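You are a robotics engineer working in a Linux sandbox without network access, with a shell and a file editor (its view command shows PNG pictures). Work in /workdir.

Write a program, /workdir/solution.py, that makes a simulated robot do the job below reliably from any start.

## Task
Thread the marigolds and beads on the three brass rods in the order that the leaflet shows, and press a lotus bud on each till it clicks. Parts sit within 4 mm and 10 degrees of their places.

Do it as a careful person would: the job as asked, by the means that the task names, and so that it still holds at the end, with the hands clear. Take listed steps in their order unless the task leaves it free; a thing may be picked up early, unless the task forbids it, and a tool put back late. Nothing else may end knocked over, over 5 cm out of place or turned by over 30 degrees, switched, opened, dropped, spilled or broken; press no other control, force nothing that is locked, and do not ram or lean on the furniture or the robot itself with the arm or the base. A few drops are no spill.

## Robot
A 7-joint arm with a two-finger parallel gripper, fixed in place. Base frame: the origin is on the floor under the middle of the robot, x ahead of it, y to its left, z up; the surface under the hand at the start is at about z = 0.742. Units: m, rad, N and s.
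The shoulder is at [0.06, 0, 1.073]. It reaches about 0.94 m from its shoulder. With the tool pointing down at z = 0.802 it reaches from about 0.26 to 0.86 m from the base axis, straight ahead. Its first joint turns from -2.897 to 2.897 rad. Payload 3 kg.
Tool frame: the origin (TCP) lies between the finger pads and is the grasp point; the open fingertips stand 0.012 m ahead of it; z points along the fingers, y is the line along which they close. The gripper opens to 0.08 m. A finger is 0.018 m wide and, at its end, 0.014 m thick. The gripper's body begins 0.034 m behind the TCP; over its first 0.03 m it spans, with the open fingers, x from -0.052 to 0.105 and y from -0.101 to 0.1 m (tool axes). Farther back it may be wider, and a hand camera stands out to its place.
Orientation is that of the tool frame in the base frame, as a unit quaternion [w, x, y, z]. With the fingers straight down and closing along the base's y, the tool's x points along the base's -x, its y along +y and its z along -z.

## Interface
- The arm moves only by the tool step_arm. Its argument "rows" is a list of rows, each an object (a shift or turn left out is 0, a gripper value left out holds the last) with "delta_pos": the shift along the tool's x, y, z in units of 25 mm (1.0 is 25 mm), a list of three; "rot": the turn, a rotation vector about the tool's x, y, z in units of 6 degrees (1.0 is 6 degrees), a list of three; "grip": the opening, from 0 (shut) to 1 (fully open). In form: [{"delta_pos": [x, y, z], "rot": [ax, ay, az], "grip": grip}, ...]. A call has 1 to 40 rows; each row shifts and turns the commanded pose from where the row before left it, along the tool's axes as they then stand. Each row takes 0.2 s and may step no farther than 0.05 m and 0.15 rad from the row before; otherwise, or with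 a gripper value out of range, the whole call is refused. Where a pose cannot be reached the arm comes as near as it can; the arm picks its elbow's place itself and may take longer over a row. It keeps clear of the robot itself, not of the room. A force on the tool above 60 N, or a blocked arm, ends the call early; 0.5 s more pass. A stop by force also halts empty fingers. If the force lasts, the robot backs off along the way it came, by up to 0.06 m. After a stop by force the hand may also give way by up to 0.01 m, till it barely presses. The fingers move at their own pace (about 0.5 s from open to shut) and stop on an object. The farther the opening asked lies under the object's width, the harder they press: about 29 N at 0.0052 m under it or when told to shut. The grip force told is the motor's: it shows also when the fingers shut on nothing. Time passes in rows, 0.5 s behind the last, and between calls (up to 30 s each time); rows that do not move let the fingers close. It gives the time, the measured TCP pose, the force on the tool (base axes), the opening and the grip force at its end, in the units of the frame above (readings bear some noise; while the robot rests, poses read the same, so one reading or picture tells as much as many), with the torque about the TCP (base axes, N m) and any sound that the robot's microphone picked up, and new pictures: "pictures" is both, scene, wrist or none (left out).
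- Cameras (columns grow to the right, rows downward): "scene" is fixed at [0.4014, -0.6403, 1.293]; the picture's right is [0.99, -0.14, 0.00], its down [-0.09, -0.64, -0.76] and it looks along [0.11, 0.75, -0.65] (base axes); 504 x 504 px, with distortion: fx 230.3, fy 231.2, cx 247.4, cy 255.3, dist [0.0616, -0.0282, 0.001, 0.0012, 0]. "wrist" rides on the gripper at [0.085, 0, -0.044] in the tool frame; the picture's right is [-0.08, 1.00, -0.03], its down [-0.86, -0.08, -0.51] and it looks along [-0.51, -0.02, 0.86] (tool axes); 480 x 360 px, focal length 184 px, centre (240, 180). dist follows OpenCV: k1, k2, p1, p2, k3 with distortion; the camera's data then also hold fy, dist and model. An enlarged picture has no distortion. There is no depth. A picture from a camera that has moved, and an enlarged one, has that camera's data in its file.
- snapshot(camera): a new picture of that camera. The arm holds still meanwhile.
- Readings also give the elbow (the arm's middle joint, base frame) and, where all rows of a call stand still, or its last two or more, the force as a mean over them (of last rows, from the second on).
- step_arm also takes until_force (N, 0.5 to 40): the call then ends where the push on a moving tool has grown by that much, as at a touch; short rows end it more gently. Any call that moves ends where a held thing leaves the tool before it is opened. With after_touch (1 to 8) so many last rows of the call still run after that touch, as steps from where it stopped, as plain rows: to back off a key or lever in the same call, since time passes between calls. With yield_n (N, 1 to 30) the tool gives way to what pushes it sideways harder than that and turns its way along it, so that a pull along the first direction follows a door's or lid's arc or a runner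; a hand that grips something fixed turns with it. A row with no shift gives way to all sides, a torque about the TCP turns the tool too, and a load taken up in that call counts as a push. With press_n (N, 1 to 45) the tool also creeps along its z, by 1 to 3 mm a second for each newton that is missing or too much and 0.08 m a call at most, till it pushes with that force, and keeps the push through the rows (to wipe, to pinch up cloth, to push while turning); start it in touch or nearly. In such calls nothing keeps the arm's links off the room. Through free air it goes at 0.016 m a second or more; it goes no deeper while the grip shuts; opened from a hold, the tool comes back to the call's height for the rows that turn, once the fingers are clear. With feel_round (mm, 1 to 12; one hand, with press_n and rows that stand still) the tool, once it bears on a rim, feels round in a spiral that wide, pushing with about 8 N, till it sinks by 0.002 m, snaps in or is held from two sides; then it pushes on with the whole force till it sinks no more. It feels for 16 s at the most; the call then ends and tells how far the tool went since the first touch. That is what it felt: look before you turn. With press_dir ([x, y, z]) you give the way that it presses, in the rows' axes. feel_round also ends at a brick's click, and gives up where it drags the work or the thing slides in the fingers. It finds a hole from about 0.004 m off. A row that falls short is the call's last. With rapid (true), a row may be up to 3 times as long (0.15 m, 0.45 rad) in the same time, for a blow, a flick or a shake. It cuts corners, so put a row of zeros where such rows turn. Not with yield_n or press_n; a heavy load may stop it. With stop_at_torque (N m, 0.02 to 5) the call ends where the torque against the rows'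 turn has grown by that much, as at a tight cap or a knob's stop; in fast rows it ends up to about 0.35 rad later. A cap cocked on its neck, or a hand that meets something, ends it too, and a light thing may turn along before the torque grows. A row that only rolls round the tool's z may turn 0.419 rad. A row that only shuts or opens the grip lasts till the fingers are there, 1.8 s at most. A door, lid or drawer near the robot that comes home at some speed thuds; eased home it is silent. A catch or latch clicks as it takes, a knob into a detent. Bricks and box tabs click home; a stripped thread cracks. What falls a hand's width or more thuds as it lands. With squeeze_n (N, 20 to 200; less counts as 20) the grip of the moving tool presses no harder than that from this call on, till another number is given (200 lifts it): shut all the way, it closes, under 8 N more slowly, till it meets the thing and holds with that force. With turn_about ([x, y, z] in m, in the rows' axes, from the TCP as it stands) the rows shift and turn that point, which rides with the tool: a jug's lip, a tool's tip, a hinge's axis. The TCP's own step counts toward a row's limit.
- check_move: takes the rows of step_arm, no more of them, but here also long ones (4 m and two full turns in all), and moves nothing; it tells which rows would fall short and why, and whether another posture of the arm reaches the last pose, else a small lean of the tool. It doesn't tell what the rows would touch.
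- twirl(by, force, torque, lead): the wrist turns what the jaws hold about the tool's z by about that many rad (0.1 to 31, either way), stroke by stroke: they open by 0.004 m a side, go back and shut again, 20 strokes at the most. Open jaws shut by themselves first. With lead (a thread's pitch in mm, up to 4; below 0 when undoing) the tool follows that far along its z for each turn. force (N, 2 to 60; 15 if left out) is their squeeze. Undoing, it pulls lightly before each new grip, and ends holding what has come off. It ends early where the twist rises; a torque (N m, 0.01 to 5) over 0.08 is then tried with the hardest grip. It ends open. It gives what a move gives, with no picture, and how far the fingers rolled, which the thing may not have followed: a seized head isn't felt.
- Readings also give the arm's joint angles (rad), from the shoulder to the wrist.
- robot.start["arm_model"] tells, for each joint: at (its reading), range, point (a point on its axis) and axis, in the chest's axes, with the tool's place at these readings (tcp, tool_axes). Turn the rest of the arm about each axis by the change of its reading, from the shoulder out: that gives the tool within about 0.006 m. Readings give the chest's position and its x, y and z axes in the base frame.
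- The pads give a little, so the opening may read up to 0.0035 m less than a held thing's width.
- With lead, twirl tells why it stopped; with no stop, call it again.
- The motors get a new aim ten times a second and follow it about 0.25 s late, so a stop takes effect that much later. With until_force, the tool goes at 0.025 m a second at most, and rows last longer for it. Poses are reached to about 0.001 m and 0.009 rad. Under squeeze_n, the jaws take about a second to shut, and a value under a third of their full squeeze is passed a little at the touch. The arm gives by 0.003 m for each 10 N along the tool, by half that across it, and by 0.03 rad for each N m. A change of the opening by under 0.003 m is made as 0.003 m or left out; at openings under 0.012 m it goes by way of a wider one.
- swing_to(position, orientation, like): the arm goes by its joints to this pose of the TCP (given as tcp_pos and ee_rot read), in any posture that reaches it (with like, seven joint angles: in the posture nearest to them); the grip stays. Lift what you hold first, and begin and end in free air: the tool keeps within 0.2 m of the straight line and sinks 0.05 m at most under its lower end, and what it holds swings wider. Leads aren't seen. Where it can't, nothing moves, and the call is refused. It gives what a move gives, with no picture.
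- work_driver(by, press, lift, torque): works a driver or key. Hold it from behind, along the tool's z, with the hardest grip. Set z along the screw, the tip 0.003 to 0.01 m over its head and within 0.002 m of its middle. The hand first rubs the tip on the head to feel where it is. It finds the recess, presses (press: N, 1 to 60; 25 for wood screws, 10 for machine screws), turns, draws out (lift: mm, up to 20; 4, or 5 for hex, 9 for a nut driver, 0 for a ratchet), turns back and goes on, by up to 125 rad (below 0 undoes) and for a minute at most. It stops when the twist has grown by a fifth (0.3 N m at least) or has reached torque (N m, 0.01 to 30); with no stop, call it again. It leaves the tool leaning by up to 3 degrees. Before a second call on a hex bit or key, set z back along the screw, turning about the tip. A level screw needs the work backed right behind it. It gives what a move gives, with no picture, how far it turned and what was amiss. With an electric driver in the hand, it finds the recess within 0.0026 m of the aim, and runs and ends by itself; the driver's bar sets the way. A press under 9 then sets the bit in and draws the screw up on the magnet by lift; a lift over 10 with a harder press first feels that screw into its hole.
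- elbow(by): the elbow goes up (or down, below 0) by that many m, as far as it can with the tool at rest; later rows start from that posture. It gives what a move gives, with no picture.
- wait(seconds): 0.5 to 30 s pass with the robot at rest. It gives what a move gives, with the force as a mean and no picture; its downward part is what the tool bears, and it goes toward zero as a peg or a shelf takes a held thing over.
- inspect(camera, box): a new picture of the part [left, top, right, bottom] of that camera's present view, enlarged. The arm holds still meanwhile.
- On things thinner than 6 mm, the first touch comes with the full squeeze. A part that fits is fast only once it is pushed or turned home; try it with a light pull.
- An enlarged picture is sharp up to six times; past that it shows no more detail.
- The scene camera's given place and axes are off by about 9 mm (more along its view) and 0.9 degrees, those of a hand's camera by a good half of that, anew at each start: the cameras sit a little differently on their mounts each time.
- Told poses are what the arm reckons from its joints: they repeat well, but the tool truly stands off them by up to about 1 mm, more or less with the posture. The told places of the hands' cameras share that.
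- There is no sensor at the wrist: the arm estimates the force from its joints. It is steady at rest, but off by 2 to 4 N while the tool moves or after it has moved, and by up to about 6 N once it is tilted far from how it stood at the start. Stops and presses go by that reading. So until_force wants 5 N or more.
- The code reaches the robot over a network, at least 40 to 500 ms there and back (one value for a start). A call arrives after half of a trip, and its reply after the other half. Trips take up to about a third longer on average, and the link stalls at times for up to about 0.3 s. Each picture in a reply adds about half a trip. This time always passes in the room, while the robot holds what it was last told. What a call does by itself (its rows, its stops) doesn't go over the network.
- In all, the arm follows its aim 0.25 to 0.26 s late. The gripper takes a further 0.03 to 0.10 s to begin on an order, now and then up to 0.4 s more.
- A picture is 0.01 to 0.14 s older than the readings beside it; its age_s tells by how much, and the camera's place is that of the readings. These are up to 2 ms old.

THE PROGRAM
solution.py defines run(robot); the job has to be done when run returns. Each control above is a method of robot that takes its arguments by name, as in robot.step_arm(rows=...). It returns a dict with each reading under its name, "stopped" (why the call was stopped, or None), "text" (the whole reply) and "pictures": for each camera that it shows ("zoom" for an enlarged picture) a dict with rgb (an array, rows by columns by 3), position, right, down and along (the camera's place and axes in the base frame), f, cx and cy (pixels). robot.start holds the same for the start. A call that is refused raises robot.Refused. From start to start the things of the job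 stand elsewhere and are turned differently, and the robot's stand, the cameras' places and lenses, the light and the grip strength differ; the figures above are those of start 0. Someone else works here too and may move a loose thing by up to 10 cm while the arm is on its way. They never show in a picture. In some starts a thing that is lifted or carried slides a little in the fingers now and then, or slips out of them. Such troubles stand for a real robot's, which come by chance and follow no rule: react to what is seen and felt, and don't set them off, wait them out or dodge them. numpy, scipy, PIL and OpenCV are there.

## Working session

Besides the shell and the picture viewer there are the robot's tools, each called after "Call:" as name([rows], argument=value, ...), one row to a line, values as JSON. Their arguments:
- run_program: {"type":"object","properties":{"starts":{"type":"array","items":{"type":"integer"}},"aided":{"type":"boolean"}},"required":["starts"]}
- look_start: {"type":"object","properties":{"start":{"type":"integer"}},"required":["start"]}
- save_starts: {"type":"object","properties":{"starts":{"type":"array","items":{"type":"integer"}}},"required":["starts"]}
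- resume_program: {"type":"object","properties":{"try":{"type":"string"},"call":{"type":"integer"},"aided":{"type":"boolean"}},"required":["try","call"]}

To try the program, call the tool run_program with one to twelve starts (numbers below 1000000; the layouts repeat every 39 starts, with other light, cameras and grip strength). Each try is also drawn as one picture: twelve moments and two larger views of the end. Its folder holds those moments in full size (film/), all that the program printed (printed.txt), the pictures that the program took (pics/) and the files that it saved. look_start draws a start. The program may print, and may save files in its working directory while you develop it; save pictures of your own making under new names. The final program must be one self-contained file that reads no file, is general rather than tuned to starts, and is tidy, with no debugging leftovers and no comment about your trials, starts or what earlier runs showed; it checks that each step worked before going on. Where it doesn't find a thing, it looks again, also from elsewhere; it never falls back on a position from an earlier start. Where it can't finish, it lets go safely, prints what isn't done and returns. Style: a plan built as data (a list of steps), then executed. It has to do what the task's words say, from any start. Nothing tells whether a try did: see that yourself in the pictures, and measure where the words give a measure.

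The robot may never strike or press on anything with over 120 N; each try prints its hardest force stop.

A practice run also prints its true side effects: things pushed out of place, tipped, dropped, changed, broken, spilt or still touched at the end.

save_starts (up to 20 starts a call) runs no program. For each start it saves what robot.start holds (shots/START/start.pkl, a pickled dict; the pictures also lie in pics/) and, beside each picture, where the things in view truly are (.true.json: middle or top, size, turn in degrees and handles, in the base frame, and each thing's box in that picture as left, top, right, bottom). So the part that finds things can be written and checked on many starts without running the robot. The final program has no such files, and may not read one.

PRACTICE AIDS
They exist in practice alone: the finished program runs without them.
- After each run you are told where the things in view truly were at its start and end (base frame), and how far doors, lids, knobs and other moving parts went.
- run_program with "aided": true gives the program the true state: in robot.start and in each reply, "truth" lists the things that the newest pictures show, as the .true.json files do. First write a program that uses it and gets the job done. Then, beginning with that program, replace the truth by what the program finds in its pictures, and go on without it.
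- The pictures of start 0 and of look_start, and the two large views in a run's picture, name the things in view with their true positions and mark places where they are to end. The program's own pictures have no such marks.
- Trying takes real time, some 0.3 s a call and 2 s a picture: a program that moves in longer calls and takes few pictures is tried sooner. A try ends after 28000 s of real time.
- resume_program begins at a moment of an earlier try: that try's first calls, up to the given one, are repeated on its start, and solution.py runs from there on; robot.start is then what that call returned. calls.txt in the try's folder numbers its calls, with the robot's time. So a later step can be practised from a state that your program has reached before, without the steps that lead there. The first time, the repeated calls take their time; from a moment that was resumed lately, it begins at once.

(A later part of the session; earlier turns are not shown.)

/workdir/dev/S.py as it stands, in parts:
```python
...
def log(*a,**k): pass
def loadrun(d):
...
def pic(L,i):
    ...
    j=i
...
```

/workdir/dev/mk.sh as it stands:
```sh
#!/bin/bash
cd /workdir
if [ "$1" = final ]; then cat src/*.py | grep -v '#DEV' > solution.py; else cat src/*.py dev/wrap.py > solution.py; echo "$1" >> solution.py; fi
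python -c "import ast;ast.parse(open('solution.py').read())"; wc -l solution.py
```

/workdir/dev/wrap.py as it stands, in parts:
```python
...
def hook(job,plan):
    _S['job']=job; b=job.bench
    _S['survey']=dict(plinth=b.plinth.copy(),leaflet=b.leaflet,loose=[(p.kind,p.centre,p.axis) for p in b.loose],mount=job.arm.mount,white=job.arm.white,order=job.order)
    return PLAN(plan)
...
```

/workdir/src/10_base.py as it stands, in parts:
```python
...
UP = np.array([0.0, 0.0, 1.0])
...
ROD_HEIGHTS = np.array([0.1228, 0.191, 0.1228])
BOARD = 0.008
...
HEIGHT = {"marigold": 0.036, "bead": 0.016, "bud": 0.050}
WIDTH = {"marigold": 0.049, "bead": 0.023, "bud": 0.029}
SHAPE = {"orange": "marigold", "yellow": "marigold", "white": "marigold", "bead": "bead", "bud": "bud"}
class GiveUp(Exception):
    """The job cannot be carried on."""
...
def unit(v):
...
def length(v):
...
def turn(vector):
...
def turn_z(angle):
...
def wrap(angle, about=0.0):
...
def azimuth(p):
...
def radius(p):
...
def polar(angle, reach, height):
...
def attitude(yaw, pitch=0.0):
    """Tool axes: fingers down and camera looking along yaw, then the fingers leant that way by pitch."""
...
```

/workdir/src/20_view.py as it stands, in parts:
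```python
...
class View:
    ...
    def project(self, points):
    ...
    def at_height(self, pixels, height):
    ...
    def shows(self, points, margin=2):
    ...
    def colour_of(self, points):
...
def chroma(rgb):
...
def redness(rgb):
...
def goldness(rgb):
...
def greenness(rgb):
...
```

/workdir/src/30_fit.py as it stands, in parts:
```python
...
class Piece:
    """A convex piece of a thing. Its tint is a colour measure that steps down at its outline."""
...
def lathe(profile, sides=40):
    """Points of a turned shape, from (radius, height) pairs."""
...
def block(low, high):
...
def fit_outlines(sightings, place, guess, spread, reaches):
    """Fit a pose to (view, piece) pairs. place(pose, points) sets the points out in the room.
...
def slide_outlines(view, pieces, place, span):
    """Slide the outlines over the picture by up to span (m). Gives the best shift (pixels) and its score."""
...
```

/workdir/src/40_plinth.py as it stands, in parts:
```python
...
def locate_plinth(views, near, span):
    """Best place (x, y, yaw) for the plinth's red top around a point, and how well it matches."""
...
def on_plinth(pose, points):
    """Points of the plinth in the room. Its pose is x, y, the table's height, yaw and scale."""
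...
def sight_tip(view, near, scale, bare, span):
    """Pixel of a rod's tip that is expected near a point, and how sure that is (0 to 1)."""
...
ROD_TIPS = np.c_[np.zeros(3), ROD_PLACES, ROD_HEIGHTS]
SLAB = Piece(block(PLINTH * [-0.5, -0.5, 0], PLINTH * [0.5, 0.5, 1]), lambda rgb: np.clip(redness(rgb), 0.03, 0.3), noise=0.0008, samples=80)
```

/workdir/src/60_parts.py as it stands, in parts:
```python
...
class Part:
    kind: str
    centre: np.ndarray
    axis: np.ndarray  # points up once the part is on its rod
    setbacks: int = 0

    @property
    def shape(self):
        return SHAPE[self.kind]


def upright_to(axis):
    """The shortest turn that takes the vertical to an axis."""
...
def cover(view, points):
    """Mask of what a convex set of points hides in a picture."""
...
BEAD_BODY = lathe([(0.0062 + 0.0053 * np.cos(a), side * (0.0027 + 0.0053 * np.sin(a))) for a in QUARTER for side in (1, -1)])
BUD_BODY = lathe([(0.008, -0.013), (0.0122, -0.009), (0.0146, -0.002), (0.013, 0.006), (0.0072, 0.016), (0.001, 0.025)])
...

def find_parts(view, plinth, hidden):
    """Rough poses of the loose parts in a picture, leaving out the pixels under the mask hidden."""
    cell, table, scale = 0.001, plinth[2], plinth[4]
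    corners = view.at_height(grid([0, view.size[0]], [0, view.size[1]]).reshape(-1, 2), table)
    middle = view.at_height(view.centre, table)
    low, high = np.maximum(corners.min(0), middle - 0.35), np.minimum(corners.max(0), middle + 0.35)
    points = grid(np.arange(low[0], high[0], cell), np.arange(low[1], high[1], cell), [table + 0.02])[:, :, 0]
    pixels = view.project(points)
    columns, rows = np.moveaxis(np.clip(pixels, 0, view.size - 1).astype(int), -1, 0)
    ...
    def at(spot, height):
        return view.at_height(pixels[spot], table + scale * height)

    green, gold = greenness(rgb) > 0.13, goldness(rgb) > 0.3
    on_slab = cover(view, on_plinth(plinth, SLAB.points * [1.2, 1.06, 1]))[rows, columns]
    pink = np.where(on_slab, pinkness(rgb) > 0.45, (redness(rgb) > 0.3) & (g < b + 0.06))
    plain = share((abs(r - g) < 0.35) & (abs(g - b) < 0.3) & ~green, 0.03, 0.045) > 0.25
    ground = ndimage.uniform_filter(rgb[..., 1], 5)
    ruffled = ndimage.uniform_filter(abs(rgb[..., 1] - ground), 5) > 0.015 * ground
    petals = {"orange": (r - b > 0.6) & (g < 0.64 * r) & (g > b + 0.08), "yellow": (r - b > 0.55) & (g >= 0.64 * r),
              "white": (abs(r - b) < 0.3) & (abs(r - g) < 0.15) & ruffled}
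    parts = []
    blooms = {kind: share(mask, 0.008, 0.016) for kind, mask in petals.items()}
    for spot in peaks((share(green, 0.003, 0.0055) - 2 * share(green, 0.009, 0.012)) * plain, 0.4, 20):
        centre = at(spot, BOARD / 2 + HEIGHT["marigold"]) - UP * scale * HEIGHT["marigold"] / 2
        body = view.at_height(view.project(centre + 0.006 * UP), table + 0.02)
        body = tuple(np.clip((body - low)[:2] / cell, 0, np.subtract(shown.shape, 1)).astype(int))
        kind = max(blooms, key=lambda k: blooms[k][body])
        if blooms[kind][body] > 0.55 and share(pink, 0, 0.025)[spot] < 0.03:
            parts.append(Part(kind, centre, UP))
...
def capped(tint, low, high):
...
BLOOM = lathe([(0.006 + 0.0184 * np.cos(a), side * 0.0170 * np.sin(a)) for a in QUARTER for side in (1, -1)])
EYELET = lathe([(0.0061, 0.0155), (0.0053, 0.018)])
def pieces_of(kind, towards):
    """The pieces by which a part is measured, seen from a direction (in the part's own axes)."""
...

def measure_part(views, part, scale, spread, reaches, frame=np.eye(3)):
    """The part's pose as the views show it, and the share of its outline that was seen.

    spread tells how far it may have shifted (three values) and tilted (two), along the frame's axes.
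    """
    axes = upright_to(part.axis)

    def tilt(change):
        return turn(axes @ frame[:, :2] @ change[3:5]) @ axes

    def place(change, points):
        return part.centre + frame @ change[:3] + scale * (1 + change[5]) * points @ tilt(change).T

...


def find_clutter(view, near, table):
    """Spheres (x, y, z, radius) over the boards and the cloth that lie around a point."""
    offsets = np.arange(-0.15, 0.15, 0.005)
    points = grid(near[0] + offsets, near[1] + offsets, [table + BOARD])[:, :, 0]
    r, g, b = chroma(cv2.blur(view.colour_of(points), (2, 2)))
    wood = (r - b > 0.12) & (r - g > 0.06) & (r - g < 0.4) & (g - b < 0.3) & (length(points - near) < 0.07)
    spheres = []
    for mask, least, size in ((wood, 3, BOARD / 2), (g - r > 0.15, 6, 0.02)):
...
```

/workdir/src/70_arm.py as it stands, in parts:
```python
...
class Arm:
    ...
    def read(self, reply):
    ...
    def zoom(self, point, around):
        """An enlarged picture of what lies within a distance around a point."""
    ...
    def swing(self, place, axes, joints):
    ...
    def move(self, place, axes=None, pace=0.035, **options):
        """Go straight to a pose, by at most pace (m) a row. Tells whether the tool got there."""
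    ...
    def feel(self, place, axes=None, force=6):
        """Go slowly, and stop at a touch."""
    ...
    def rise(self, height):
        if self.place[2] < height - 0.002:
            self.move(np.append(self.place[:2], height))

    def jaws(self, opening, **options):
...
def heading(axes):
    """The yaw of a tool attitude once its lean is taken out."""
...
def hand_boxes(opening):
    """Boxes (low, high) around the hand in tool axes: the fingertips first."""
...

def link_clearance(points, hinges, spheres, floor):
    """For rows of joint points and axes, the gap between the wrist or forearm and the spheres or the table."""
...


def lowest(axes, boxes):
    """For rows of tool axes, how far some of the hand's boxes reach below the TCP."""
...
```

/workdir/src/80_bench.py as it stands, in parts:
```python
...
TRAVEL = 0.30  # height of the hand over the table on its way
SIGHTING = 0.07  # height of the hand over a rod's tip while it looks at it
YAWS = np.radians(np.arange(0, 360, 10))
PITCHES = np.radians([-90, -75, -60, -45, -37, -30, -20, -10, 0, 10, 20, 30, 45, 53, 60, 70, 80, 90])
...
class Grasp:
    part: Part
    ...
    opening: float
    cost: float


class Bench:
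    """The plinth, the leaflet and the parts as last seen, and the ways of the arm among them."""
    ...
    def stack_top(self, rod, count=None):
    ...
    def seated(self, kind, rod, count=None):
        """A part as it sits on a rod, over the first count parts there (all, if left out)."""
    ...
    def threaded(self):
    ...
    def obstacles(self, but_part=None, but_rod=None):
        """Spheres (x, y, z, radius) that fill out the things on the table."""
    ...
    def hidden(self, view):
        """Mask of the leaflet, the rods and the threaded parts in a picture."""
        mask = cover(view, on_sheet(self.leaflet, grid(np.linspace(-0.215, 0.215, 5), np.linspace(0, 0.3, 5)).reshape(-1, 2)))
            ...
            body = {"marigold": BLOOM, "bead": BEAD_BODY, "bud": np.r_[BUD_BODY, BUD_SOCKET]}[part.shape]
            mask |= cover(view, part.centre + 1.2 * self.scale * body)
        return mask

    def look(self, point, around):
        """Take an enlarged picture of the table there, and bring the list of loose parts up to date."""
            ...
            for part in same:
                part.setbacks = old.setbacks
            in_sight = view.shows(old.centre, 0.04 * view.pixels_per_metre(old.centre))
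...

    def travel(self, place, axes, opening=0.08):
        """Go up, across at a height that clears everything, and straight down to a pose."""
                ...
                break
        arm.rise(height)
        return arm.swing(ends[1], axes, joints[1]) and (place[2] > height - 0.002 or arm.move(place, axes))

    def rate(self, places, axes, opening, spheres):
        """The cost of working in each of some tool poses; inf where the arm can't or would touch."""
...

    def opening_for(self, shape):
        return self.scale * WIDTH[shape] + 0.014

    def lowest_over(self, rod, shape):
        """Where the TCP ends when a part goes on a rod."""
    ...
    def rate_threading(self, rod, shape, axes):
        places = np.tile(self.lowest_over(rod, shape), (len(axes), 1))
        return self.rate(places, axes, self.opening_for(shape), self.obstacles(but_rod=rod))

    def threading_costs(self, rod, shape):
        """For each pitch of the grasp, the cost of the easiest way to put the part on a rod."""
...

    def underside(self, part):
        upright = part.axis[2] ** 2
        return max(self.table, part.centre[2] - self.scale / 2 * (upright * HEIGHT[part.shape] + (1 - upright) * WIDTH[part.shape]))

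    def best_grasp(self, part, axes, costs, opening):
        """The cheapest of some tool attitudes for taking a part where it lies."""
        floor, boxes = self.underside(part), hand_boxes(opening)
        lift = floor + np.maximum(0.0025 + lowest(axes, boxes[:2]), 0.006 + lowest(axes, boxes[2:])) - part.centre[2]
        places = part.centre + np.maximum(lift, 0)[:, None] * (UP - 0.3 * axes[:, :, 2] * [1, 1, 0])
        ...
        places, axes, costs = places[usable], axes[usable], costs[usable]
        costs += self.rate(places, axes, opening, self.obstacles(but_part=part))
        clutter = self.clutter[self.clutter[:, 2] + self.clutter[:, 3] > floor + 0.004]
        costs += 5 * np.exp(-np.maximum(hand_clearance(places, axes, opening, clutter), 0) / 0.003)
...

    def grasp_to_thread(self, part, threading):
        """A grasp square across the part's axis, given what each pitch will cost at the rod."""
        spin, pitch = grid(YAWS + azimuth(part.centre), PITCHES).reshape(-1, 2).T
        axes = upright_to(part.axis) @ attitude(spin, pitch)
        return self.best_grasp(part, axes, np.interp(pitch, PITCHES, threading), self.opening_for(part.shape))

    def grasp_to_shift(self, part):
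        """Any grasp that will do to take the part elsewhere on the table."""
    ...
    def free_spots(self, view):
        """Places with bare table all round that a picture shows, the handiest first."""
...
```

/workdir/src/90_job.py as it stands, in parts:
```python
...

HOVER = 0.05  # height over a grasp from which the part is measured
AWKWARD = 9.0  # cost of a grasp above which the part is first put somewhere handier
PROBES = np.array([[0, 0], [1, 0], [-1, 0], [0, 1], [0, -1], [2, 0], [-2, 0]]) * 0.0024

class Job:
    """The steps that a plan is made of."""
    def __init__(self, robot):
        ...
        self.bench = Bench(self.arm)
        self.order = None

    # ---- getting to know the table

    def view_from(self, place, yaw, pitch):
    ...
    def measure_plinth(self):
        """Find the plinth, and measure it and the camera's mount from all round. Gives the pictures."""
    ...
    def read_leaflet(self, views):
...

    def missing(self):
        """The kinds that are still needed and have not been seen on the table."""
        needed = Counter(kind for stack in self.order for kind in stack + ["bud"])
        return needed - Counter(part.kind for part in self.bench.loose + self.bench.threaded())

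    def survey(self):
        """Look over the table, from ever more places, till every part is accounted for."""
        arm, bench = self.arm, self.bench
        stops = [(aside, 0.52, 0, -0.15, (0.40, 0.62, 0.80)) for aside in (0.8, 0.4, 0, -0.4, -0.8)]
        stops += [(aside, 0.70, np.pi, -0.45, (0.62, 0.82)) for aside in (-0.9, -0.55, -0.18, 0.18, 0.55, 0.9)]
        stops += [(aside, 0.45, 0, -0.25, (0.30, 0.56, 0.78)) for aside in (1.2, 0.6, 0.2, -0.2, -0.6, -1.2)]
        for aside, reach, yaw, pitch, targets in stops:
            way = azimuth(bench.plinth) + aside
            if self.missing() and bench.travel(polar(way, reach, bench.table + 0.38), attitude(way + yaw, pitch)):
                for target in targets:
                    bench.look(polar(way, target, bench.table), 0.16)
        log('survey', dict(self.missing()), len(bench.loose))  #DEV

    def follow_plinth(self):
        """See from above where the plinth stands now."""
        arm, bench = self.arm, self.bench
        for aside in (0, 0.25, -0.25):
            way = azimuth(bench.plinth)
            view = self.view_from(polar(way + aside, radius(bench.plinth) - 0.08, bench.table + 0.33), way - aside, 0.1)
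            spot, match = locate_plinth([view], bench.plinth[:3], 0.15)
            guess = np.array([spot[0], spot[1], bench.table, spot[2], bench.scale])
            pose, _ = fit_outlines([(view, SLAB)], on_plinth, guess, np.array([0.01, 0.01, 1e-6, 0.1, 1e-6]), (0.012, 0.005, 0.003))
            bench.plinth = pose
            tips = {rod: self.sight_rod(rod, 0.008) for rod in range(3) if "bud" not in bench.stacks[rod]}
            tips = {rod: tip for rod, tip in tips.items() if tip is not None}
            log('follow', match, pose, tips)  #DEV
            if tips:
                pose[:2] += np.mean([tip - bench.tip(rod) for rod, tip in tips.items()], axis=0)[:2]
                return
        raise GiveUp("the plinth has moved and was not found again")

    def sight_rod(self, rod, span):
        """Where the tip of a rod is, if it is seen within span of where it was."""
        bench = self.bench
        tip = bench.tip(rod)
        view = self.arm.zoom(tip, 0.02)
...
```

```bash
cd /workdir && python - <<'E'
s=open('src/60_parts.py').read()
s=s.replace('''    setbacks: int = 0
''','''    tried: tuple = ()  # tool attitudes in which taking it has failed
''')
s=s.replace('''def find_parts(view, plinth, hidden):''','''def petal_masks(rgb):
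    r, g, b = chroma(rgb)
    return {"orange": (r - b > 0.6) & (g < 0.64 * r) & (g > b + 0.08),
            "yellow": (r - b > 0.55) & (g >= 0.64 * r),
            "white": (abs(r - b) < 0.3) & (abs(r - g) < 0.15)}


def find_parts(view, plinth, hidden):''')
s=s.replace('''    petals = {"orange": (r - b > 0.6) & (g < 0.64 * r) & (g > b + 0.08), "yellow": (r - b > 0.55) & (g >= 0.64 * r),
              "white": (abs(r - b) < 0.3) & (abs(r - g) < 0.15) & ruffled}
''','''    petals = petal_masks(rgb)
    petals["white"] &= ruffled
''')
a=s.index('def measure_part'); b=s.index('def find_clutter')
s=s[:a]+'''def measure_part(views, part, scale, spread, reaches, frame=np.eye(3), squash=1.0):
    """The part's pose as the views show it, and the share of its outline that was seen.

    spread tells how far it may have shifted and turned (three values each) along the frame's axes,
    and squash how much of its width is left along the second of them.
    """
    axes = upright_to(part.axis)
    squeeze = frame @ np.diag([1, squash, 1]) @ frame.T

    def tilt(change):
        return turn(frame @ change[3:6]) @ axes

    def place(change, points):
        return part.centre + frame @ change[:3] + scale * (1 + change[6]) * points @ tilt(change).T @ squeeze

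    sightings = [(view, piece) for view in views for piece in pieces_of(part.kind, unit(view.place - part.centre) @ axes)]
    change, seen = fit_outlines(sightings, place, np.zeros(7), np.append(spread, 0.004), reaches)
    return Part(part.kind, part.centre + frame @ change[:3], tilt(change)[:, 2]), seen


def is_wood(rgb):
    r, g, b = chroma(rgb)
    return (r - b > 0.12) & (r - g > 0.06) & (r - g < 0.4) & (g - b < 0.3)


def lies_on_board(view, part, table):
    ring = np.append(part.centre[:2], table + BOARD) + lathe([(0.5 * WIDTH[part.shape] + 0.007, 0)])
    return is_wood(view.colour_of(ring)).mean() > 0.45


'''+s[b:]
s=s.replace('''    r, g, b = chroma(cv2.blur(view.colour_of(points), (2, 2)))
    wood = (r - b > 0.12) & (r - g > 0.06) & (r - g < 0.4) & (g - b < 0.3) & (length(points - near) < 0.07)
''','''    rgb = cv2.blur(view.colour_of(points), (2, 2))
    r, g, _ = chroma(rgb)
    wood = is_wood(rgb) & (length(points - near) < 0.07)
''')
open('src/60_parts.py','w').write(s)

s=open('src/70_arm.py').read()
s=s.replace('''        if self.place[2] < height - 0.002:
            self.move(np.append(self.place[:2], height))
''','''        """Go straight up to a height. Tells whether the tool got there, or nearly."""
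        for _ in range(3):
            if self.place[2] < height - 0.004:
                self.move(np.append(self.place[:2], height))
        return self.place[2] > height - 0.015
''')
s=s.replace('''def link_clearance(''','''def sight_clearance(eyes, point, spheres):
    """For rows of camera places, the gap between the line of sight to a point and the nearest of some spheres."""
    lines, offsets = eyes - point, spheres[:, :3] - point
    along = np.clip(lines @ offsets.T / length(lines)[:, None] ** 2, 0, 1)
    return (length(offsets - along[..., None] * lines[:, None]) - spheres[:, 3]).min(1)


def link_clearance(''')
open('src/70_arm.py','w').write(s)

s=open('src/80_bench.py').read()
s=s.replace("part.setbacks = old.setbacks","part.tried = old.tried")
s=s.replace('''        """Mask of the leaflet, the rods and the threaded parts in a picture."""''','''        """Mask of the leaflet, the rods, the threaded parts and the fingers in a picture."""''')
s=s.replace('''            mask |= cover(view, part.centre + 1.2 * self.scale * body)
''','''            mask |= cover(view, part.centre + 1.2 * self.scale * body)
        for box in hand_boxes(self.arm.opening)[:4]:
            mask |= cover(view, self.arm.place + block(*box) @ self.arm.axes.T)
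''')
s=s.replace('''        arm.rise(height)
        return arm.swing(ends[1], axes, joints[1]) and (place[2] > height - 0.002 or arm.move(place, axes))
''','''        if not (arm.rise(height) and arm.swing(ends[1], axes, joints[1])):
            return False
        return place[2] > height - 0.002 or arm.move(place, axes)
''')
s=s.replace('''        costs += self.rate(places, axes, opening, self.obstacles(but_part=part))
''','''        spheres = self.obstacles(but_part=part)
        costs += self.rate(places, axes, opening, spheres) + self.rate_sight(places + HOVER * UP, axes, part.centre, spheres)
        for failed in part.tried:
            costs += 1 + 4 * np.exp(-((axes - failed) ** 2).sum((1, 2)))
''')
s=s.replace('''    def opening_for(self, shape):''','''    def rate_sight(self, places, axes, point, spheres):
        """The cost, for each of some tool poses, of things that stand between the camera and a point."""
        near = spheres[length(spheres[:, :2] - point[:2]) < 0.3]
        gaps = sight_clearance(places + axes @ self.arm.camera.place, point, np.r_[near, spheres[:1]])
        return 3 * np.clip(1.5 - gaps / 0.008, 0, 1)

    def opening_for(self, shape):''')
s=s.replace('''        return self.rate(places, axes, self.opening_for(shape), self.obstacles(but_rod=rod))
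''','''        spheres = self.obstacles(but_rod=rod)
        others = spheres[length(spheres[:, :2] - self.tip(rod)[:2]) > 0.03]
        return (self.rate(places, axes, self.opening_for(shape), spheres)
                + self.rate_sight(self.tip(rod) + SIGHTING * UP, attitude(heading(axes)), self.tip(rod), others))
''')
s=s.replace('''        axes = upright_to(part.axis) @ attitude(spin, pitch)
        return self.best_grasp(part, axes, np.interp(pitch, PITCHES, threading), self.opening_for(part.shape))
''','''        ends = [part.axis] if part.kind == "bud" else [part.axis, -part.axis]
        axes = np.concatenate([upright_to(end) @ attitude(spin, pitch) for end in ends])
        costs = np.tile(np.interp(pitch, PITCHES, threading), len(ends))
        return self.best_grasp(part, axes, costs, self.opening_for(part.shape))
''')
s=s.replace('''SIGHTING = 0.07 ''','''HOVER = 0.05  # height of the hand over a grasp while it looks at the part
SIGHTING = 0.07 ''')
s=s.replace("0.0025 + lowest(axes, boxes[:2])","0.002 + lowest(axes, boxes[:2])")
open('src/80_bench.py','w').write(s)

s=open('src/90_job.py').read()
s=s.replace('''HOVER = 0.05  # height over a grasp from which the part is measured
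''','')
s=s.replace('''[0, -1], [2, 0], [-2, 0]]''','''[0, -1], [0, 0], [2, 0], [-2, 0]]''')
s=s.replace('''        self.order = None
''','''        self.order = None
        self.held = None  # the part in the hand, in the tool's frame
        self.taken_from = None  # the tool's pose when it was picked up
''',1)
a=s.index('    def missing(self):')
s=s[:a]+'''    def missing(self):
        """The kinds that are still needed and of which too few usable ones have been seen."""
        needed = Counter(kind for stack in self.order for kind in stack + ["bud"])
        return needed - Counter(part.kind for part in self.bench.loose + self.bench.threaded() if len(part.tried) < 3)

    def survey(self):
        """Look over the table, from ever more places, till every part is accounted for."""
        bench = self.bench
        stops = [(aside, 0.52, 0, -0.15, (0.40, 0.62, 0.80)) for aside in (0.8, 0.4, 0, -0.4, -0.8)]
        stops += [(aside, 0.70, np.pi, -0.45, (0.62, 0.82)) for aside in (-0.9, -0.55, -0.18, 0.18, 0.55, 0.9)]
        stops += [(aside, 0.45, 0, -0.25, (0.30, 0.56, 0.78)) for aside in (1.2, 0.6, 0.2, -0.2, -0.6, -1.2)]
        for aside, reach, yaw, pitch, targets in stops:
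            way = azimuth(bench.plinth) + aside
            if self.missing() and bench.travel(polar(way, reach, bench.table + 0.38), attitude(way + yaw, pitch)):
                for target in targets:
                    bench.look(polar(way, target, bench.table), 0.16)
        log('survey', dict(self.missing()), len(bench.loose))  #DEV

    def look_down(self, point, yaw):
        """Look at the table around a point from a place with a clear view. Gives the picture and the parts in it."""
        bench, way = self.bench, azimuth(point)
        place = polar(way, np.clip(radius(point), 0.32, 0.73), bench.table + TRAVEL)
        axes = attitude(np.append(yaw, way + np.radians([0, 90, -80, 180])), -0.15)
        spheres = bench.obstacles()
        hindered = bench.rate_sight(place, axes, point, spheres[spheres[:, 2] > point[2] + 0.03])
        for choice in np.argsort(hindered, kind="stable"):
            if bench.travel(place, axes[choice]):
                break
        return bench.look(point, 0.14)

    def follow_plinth(self):
        """See from above where the plinth stands now."""
        bench = self.bench
        for aside in (0, 0.25, -0.25):
            old, way = bench.plinth, azimuth(bench.plinth)
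            view = self.view_from(polar(way + aside, radius(old) - 0.08, bench.table + 0.33), way - aside, 0.1)
            spot, match = locate_plinth([view], old[:3], 0.15)
            guess = np.array([spot[0], spot[1], bench.table, wrap(2 * spot[2], 2 * old[3]) / 2, bench.scale])
            bench.plinth, _ = fit_outlines([(view, SLAB)], on_plinth, guess, np.array([0.01, 0.01, 1e-6, 0.1, 1e-6]),
                                           (0.012, 0.005, 0.003))
            tips = {rod: self.sight_rod(rod, 0.008) for rod in range(3) if "bud" not in bench.stacks[rod]}
            shifts = [tip - bench.tip(rod) for rod, tip in tips.items() if tip is not None]
            log('follow', match, bench.plinth, tips)  #DEV
            if shifts:
                bench.plinth[:3] += np.mean(shifts, axis=0)
                return
            bench.plinth = old
        raise GiveUp("the plinth has moved and was not found again")

    def sight_rod(self, rod, span):
        """Where the tip of a rod is, if it is seen within span of where it was."""
        bench, needed = self.bench, 0.66
        tip = bench.tip(rod)
        view = self.arm.zoom(tip, 0.02)
        bare = (tip[2] - bench.stack_top(rod)[2]) / bench.scale
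        if bare < 0.02 and bench.stacks[rod][-1] != "bead":
            eyelet, score = sight_eyelet(view, bench.stack_top(rod), bench.scale, span)
            log('eyelet', round(score, 2), (eyelet - bench.stack_top(rod)) * 1000)  #DEV
            if score > needed:
                tip, span, needed = np.append(eyelet[:2], tip[2]), 0.001, 0.0
        pixel, score = sight_tip(view, tip, bench.scale, min(0.02, bare - 0.002), span)
        log('tip', rod, round(score, 2), (view.at_height(pixel, tip[2]) - bench.tip(rod)) * 1000)  #DEV
        return view.at_height(pixel, tip[2]) if score > needed else None

    # ---- taking parts

    def holds(self):
        """Whether the part is still between the fingers."""
        if self.held and not 0.5 < self.arm.opening / (self.bench.scale * WIDTH[self.held.shape]) < 1.8:
            log('LOST', self.held.kind, self.arm.place)  #DEV
            self.held = None
            self.arm.jaws(0.04)
        return self.held is not None

    def held_in_room(self):
        arm, held = self.arm, self.held
        return Part(held.kind, arm.place + arm.axes @ held.centre, arm.axes @ held.axis)

    def remeasure(self, part, views, shift, tilt, reaches):
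        """Correct a loose part's pose from pictures. Tells whether they show it."""
        measured, seen = measure_part(views, part, self.bench.scale, np.append(shift, [tilt] * 3), reaches)
        log('measure', part.kind, reaches[0], round(seen, 2), measured.centre, measured.axis, ask=measured)  #DEV
        if seen > 0.3:
            part.centre, part.axis = measured.centre, UP if measured.axis[2] > 0.985 else measured.axis
        return seen > 0.3

    def find_again(self, part, yaw):
        """The part as it lies now, or None if it has gone from its place."""
        bench = self.bench
        view, found = self.look_down(part.centre, yaw)
        bench.loose = [other for other in bench.loose if other is not part]
        found = [other for other in found if other.kind == part.kind and length(other.centre - part.centre) < 0.04]
        if not found:
            log('GONE')  #DEV
            return None
        part = min(found, key=lambda other: length(other.centre - part.centre))
        floor = bench.table + BOARD * lies_on_board(view, part, bench.table)
        part.centre = view.at_height(view.project(part.centre), floor + bench.half_height(part))
        self.remeasure(part, [view], [0.004, 0.004, 0.0001], 0.05, (0.005, 0.002))
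        bench.clutter = find_clutter(view, part.centre, bench.table)
        return part

    def close_in(self, grasp):
        """Bring the open fingers round a part, measuring it twice on the way. Tells whether they got there."""
        arm, part = self.arm, grasp.part
        offset, around = grasp.place - part.centre, WIDTH[part.shape] / 2 + 0.018
        arm.jaws(grasp.opening)
        if not self.bench.travel(grasp.place + HOVER * UP, grasp.axes):
            return False
        views = [arm.zoom(part.centre, around)]
        if not self.remeasure(part, views, [0.002, 0.002, 0.002], 0.05, (0.007, 0.003, 0.0012)):
            return False
        arm.move(part.centre + offset + UP * (HOVER - 0.015), grasp.axes, pace=0.01)
        arm.feel(part.centre + offset + UP * 0.008, grasp.axes)
        views.append(arm.zoom(part.centre, around))
        if not self.remeasure(part, views, [0.003] * 3, 0.03, (0.004, 0.002, 0.001)):
            return False
        arm.feel(part.centre + offset, grasp.axes)
        log('closed in', (arm.place - part.centre - offset) * 1000)  #DEV
        return length(arm.place - part.centre - offset) < 0.003

    def take(self, part, plan_grasp):
        """Look at a part again, and pick it up. Tells whether it is in the hand."""
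        arm, bench = self.arm, self.bench
        part = self.find_again(part, heading(plan_grasp(part).axes))
        if part is None:
            return False
        grasp = plan_grasp(part)
        log('grasp', round(grasp.cost, 1), np.degrees([wrap(heading(grasp.axes) - azimuth(grasp.place), .8), np.arcsin(-grasp.axes[2, 0])]).round(), round(radius(part.centre), 3))  #DEV
        part.tried += (grasp.axes,)
        if np.isinf(grasp.cost) or not self.close_in(grasp):
            return False
        axis = part.axis @ arm.axes
        axis = axis if part.kind == "bud" else axis * np.sign(axis @ grasp.upright)
        self.held = Part(part.kind, (part.centre - arm.place) @ arm.axes * [1, 0, 1], axis)
        self.taken_from = arm.place, arm.axes
        arm.jaws(0, squeeze_n=200 if part.kind == "bud" else 20)
        arm.move(arm.place + HOVER * UP, pace=0.017)
        log('lifted', arm.opening, self.held.centre * 1000, self.held.axis)  #DEV
        if self.holds():
            bench.loose.remove(part)
        return self.holds()

    def let_go(self):
        arm = self.arm
        if self.held:
            arm.jaws(max(self.bench.opening_for(self.held.shape), arm.opening + 0.012))
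        self.held = None
        arm.move(arm.place + UP * 0.08, pace=0.02)

    def put_down(self, place, axes):
        """Set the held part down with the tool in a pose. Tells whether the hand is empty."""
        if self.bench.travel(place + 0.025 * UP, axes):
            self.arm.feel(place - 0.001 * UP, axes)
            if self.holds():
                self.bench.loose.append(self.held_in_room())
            self.let_go()
        return not self.holds()

    def shift(self, part):
        """Take a part to free table, where it is easier to get at."""
        bench = self.bench
        log('SHIFT', part.kind, part.centre)  #DEV
        if not self.take(part, bench.grasp_to_shift):
            return
        place, carried = self.taken_from
        lying = Part(part.kind, place + carried @ self.held.centre, carried @ self.held.axis)
        axes = turn_z(YAWS) @ carried
        for aside in (0, 0.6, -0.6):
            way = azimuth(bench.plinth) + aside
            for spot in bench.free_spots(self.view_from(polar(way, 0.48, bench.table + 0.38), way, -0.3))[:60:20]:
                places = np.tile(spot + UP * (place[2] - bench.underside(lying)), (len(axes), 1))
                across = (turn_z(YAWS - azimuth(spot)) @ lying.axis)[:, 1]
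                costs = bench.rate(places, axes, 0.07, bench.obstacles()) + 3 * across
                if not self.holds() or (np.isfinite(costs.min()) and self.put_down(places[0], axes[costs.argmin()])):
                    return
        if not self.put_down(place, carried):
            raise GiveUp("there is no free place on the table")

    def make_room(self):
        """While the rods are bare, fetch out the parts that the finished spires would shut in."""
        bench = self.bench
        threading = {shape: bench.threading_costs(1, shape) for shape in HEIGHT}
        loose, stacks = bench.loose, bench.stacks
        bench.loose, bench.stacks = [], [stack + ["bud"] for stack in self.order]
        later = [(part.centre, bench.grasp_to_thread(part, threading[part.shape]).cost) for part in loose]
        bench.loose, bench.stacks = loose, stacks
        log('later', np.round([cost for _, cost in later], 1))  #DEV
        for centre, cost in later:
            for part in [part for part in bench.loose if cost > AWKWARD and length(part.centre - centre) < 0.015]:
                if bench.grasp_to_shift(part).cost < cost - 2:
                    self.shift(part)

    def fetch(self, kind, rod):
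        """Pick up a part of a kind in a way that suits a rod."""
        bench = self.bench
        for _ in range(10):
            if kind in self.missing():
                self.survey()
            parts = [part for part in bench.loose if part.kind == kind]
            if not parts:
                break
            threading = bench.threading_costs(rod, SHAPE[kind])
            grasp = min((bench.grasp_to_thread(part, threading) for part in parts), key=lambda grasp: grasp.cost)
            if np.isfinite(grasp.cost):
                if self.take(grasp.part, lambda part: bench.grasp_to_thread(part, threading)):
                    return
                continue
            nearby = sorted(bench.loose, key=lambda other: min(length(other.centre - part.centre) for part in parts))
            movable = [other for other in nearby[:len(parts) + 2] if np.isfinite(bench.grasp_to_shift(other).cost)]
            self.shift(movable[0] if movable else grasp.part)
        raise GiveUp(f"no {kind} part could be picked up")

    # ---- putting parts on

    def approach(self, rod):
        """Bring the held part upright just over a rod's tip. Tells whether it is still in the hand."""
        arm, bench, held = self.arm, self.bench, self.held
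        options = turn_z(YAWS) @ upright_to(held.axis).T
        avoided = 0.05 * abs(wrap(heading(options) - heading(arm.axes)))
        for _ in range(5):
            costs = bench.rate_threading(rod, held.shape, options) + avoided
            axes = options[costs.argmin()]
            log('thread', round(costs.min(), 1), np.degrees(wrap(heading(axes) - bench.plinth[3])).round())  #DEV
            if np.isinf(costs.min()):
                return False
            there = bench.travel(bench.tip(rod) + SIGHTING * UP, attitude(heading(axes)))
            if not self.holds():
                return False
            tip = self.sight_rod(rod, 0.005) if there else None
            if tip is None:
                avoided = avoided + 3 * (abs(wrap(YAWS - YAWS[costs.argmin()])) < 0.6)
                self.follow_plinth()
                continue
            bench.plinth[:3] += tip - bench.tip(rod)
            over = tip + UP * (bench.scale * HEIGHT[held.shape] / 2 + 0.018) - axes @ held.centre
            if axes[2, 2] > -0.9:
                bench.travel(over, axes)
            return self.holds() and arm.move(over, axes, pace=0.015)
        return False

    def see_in_hand(self):
        """Correct the held part's pose, in case it has slid. Tells whether it is still in the hand."""
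        arm, scale = self.arm, self.bench.scale
        if not self.holds():
            return False
        part = self.held_in_room()
        frame = np.c_[np.cross(arm.axes[:, 1], UP), arm.axes[:, 1], UP]
        squash = min(arm.opening / (scale * WIDTH["marigold"]), 1) if part.shape == "marigold" else 1
        view = arm.zoom(part.centre, max(WIDTH[part.shape], HEIGHT[part.shape]) / 2 + 0.014)
        part, seen = measure_part([view], part, scale, [0.001, 0.0007, 0.004, 0.02, 0.02, 0.001], (0.008, 0.003, 0.0012), frame, squash)
        now = Part(part.kind, (part.centre - arm.place) @ arm.axes, part.axis @ arm.axes)
        log('in hand', round(seen, 2), (now.centre - self.held.centre) * 1000, now.axis - self.held.axis, ask=part)  #DEV
        if seen > 0.3:
            self.held = now
        return True

    def engage(self, rod):
        """Lower the held part over the rod's tip, probing around if it lands on the tip. Tells whether it went on."""
        arm, bench = self.arm, self.bench
        for probe in PROBES:
            if not self.see_in_hand():
                return False
            held = self.held
            upright = arm.axes @ held.axis
            axes = arm.axes if upright[2] > 0.9993 else upright_to(upright).T @ arm.axes
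            tip = bench.tip(rod) + np.c_[np.cross(axes[:, 1], UP), axes[:, 1]] @ probe
            mouth = tip - axes @ (held.centre - bench.scale * HEIGHT[held.shape] / 2 * held.axis)
            depth = 0.007 if held.kind == "bud" else min(mouth[2] - bench.lowest_over(rod, held.shape)[2],
                                                         tip[2] - bench.stack_top(rod)[2] - 0.003)
            arm.move(mouth + 0.008 * UP, axes, pace=0.006)
            arm.move(mouth + 0.004 * UP, axes, pace=0.004)
            if not self.holds():
                return False
            arm.feel(mouth - depth * UP, axes)
            log('engage', probe * 1000, (arm.place - mouth) * 1000, round(depth * 1000, 1), arm.opening)  #DEV
            if mouth[2] - arm.place[2] > min(0.012, depth - 0.002):
                return True
            arm.move(arm.place + UP * (mouth[2] + 0.018 - arm.place[2]), axes)
        return False

    def sits_on(self, kind, rod):
        """Whether a part of this kind is seen on top of the rod's stack; if not from here, then from elsewhere."""
        bench = self.bench
        part, way = bench.seated(kind, rod), azimuth(bench.plinth)
        for yaw in (None, way + 0.6, way - 0.6):
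            if yaw is not None and bench.travel(bench.tip(rod) + (SIGHTING + 0.02) * UP, attitude(yaw)):
                log('LOOK AGAIN')  #DEV
            if shows_part(self.arm.zoom(part.centre, 0.04), part, bench.scale):
                return True
        return False

    def bring(self, kind, rod):
        """Fetch a part and lower it over a rod's tip. Tells whether it may have gone on."""
        arm, bench = self.arm, self.bench
        self.fetch(kind, rod)
        if self.approach(rod) and self.engage(rod):
            return True
        if not self.holds():
            return length((arm.place - bench.tip(rod))[:2]) < 0.015
        if not self.put_down(*self.taken_from):
            raise GiveUp(f"a {kind} part could be neither put on nor put back")
        return False

    def thread(self, kind, rod):
        """Thread one marigold or bead."""
        for _ in range(6):
            if self.bring(kind, rod):
                self.let_go()
                if self.sits_on(kind, rod):
                    return self.bench.stacks[rod].append(kind)
        raise GiveUp(f"a {kind} part would not go on")

    def press(self, forces):
        """Push the held bud down ever harder, till it clicks."""
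        arm = self.arm
        start, axes = arm.place, arm.axes
        for force in forces:
            if not arm.clicked and self.holds():
                arm.move(start - UP * (0.007 + force / 2000), axes, pace=0.002, until_force=force)
                log('press', force, arm.clicked, (arm.place - start) * 1000)  #DEV

    def cap(self, rod):
        """Put a bud on a rod and press it till it clicks."""
        arm, bench = self.arm, self.bench
        for _ in range(6):
            arm.clicked = False
            if not self.bring("bud", rod):
                continue
            self.press((14, 22, 30))
            self.let_go()
            if not self.sits_on("bud", rod):
                continue
            if arm.clicked:
                return bench.stacks[rod].append("bud")
            break
        raise GiveUp("a bud would not click home")

    def stand_clear(self):
        """Set down what is still in the hand, and lift the hand away."""
        if self.holds() and not self.put_down(*self.taken_from):
            self.arm.feel(np.append(self.arm.place[:2], self.bench.table + 0.02))
            self.let_go()
        self.arm.rise(self.bench.table + TRAVEL + 0.05)


def make_plan(order):
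    """The steps of the leaflet: layer by layer across the rods, then the buds."""
    plan = [("survey",), ("make_room",)]
    for layer in range(max(map(len, order))):
        plan += [("thread", stack[layer], rod) for rod, stack in enumerate(order) if layer < len(stack)]
    return plan + [("cap", rod) for rod in (0, 2, 1)]


def run(robot):
    job = Job(robot)
    plan = [("the whole job",)]
    try:
        job.read_leaflet(job.measure_plinth())
        plan = make_plan(job.order)
        plan = hook(job, plan)  #DEV
        while plan:
            step, *details = plan[0]
            log('STEP', plan[0])  #DEV
            getattr(job, step)(*details)
            plan.pop(0)
        print("All three spires are threaded and capped.")
    except (GiveUp, robot.Refused) as reason:
        print(f"Stopped: {reason}. Not done: {plan}")
    job.stand_clear()
'''
open('src/90_job.py','w').write(s)

s=open('src/80_bench.py').read()
s=s.replace('''    def underside(self, part):
        upright = part.axis[2] ** 2
        return max(self.table, part.centre[2] - self.scale / 2 * (upright * HEIGHT[part.shape] + (1 - upright) * WIDTH[part.shape]))
''','''    def half_height(self, part):
        upright = part.axis[2] ** 2
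        return self.scale / 2 * (upright * HEIGHT[part.shape] + (1 - upright) * WIDTH[part.shape])

    def underside(self, part):
        return max(self.table, part.centre[2] - self.half_height(part))
''')
s=s.replace('''    cost: float

''','''    cost: float
    upright: np.ndarray = None  # the way, in the tool's frame, that is to point up at the rod

''',1)
s=s.replace('''        ends = [part.axis] if part.kind == "bud" else [part.axis, -part.axis]
        axes = np.concatenate([upright_to(end) @ attitude(spin, pitch) for end in ends])
        costs = np.tile(np.interp(pitch, PITCHES, threading), len(ends))
        return self.best_grasp(part, axes, costs, self.opening_for(part.shape))
''','''        grasps = []
        for end in [part.axis] if part.kind == "bud" or part.axis[2] > 0.9 else [part.axis, -part.axis]:
            grasp = self.best_grasp(part, upright_to(end) @ attitude(spin, pitch), np.interp(pitch, PITCHES, threading),
                                    self.opening_for(part.shape))
            grasp.upright = end @ grasp.axes
            grasps.append(grasp)
        return min(grasps, key=lambda grasp: grasp.cost)
''')
open('src/80_bench.py','w').write(s)

s=open('src/60_parts.py').read()
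s=s.replace('''def is_wood(rgb):''','''def sight_eyelet(view, near, scale, span):
    """Where the top of an upright marigold's eyelet is, within span of a point, and how sure that is (0 to 1)."""
    piece = Piece(EYELET - UP * HEIGHT["marigold"] / 2, capped(greenness, -0.3, 0.25))
    shift, score = slide_outlines(view, [piece], lambda points: near + scale * points, span)
    return view.at_height(view.project(near) + shift, near[2]), score


def shows_part(view, part, scale):
    """Whether a picture has the colours of an upright part where that part should be."""
    def colours(points):
        return image[cover(view, part.centre + scale * points)]

    if not view.shows(part.centre, 10):
        return False
    image = view.image(1)
    if part.kind == "bud":
        log('sits', (redness(colours(0.8 * BUD_BODY)) > 0.17).mean().round(2), ask=part)  #DEV
        return (redness(colours(0.8 * BUD_BODY)) > 0.17).mean() > 0.6 and (greenness(colours(0.8 * BUD_BODY)) > 0.12).mean() < 0.03
    if part.kind == "bead":
        body = colours(0.8 * BEAD_BODY)
        log('sits', (goldness(body) > 0.25).mean().round(2), (greenness(body) > 0.12).mean().round(3), ask=part)  #DEV
        return (goldness(body) > 0.25).mean() > 0.5 and (greenness(body) > 0.12).mean() < 0.03
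    log('sits', (greenness(colours(EYELET)) > 0.12).mean().round(2), petal_masks(colours(0.8 * BLOOM))[part.kind].mean().round(2), ask=part)  #DEV
    return (greenness(colours(EYELET)) > 0.12).mean() > 0.2 and petal_masks(colours(0.8 * BLOOM))[part.kind].mean() > 0.4


def is_wood(rgb):''')
open('src/60_parts.py','w').write(s)

s=open('dev/wrap.py').read()
s=s.replace("    _S['job']=job; b=job.bench\n","    _S['job']=job; b=job.bench; job.survey()\n")
open('dev/wrap.py','w').write(s)
E
cat > dev/u7.py <<'E'
from S import *
L=loadrun('013_start7'); S=L['survey']
for i,rod in((369,0),(393,2),(401,2),(409,2),(397,1),(398,2)):
    v=pic(L,i-1); pl=S['plinth'].copy(); tip=on_plinth(pl,ROD_TIPS[rod]); top=tip-UP*pl[4]*(ROD_HEIGHTS[rod]-.022-(.088 if rod!=1 else .156))
    e,sc=sight_eyelet(v,top,pl[4],.005); t=np.append(e[:2],tip[2]); px,s2=sight_tip(v,t,pl[4],.0108,.001)
    print(i,round(sc,2),(e-top)*1000,round(s2,2),(v.at_height(px,tip[2])-tip)*1000)
E
python dev/u7.py; dev/mk.sh
```

```text
369 0.75 [-1.5475 -2.033   0.    ] 0.89 [-0.765  -0.6905  0.    ]
393 0.67 [-1.8301 -1.4872  0.    ] 0.52 [-2.1408 -2.187   0.    ]
401 0.69 [-1.7781 -1.7185  0.    ] 0.53 [-2.1063 -2.5084  0.    ]
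409 0.71 [-1.5393 -1.6197  0.    ] 0.54 [-1.941  -2.5004  0.    ]
397 0.78 [ 0.316  -0.2127  0.    ] 0.81 [-0.9018 -0.2782  0.    ]
398 0.75 [ 0.089  -2.9914  0.    ] 0.88 [-0.264  -1.6125  0.    ]
1548 solution.py
```

```bash
cd /workdir && python - <<'E'
s=open('src/80_bench.py').read()
s=s.replace("upright: np.ndarray = None ","upright: tuple = (0, 0, -1) ")
open('src/80_bench.py','w').write(s)
s=open('src/90_job.py').read()
s=s.replace("            if score > needed:\n","            if score > 0.5:\n")
s=s.replace('''        axis = axis if part.kind == "bud" else axis * np.sign(axis @ grasp.upright)''','''        axis = axis if part.kind == "bud" or axis @ grasp.upright >= 0 else -axis''')
open('src/90_job.py','w').write(s)
E
dev/mk.sh
```

```text
1548 solution.py
```

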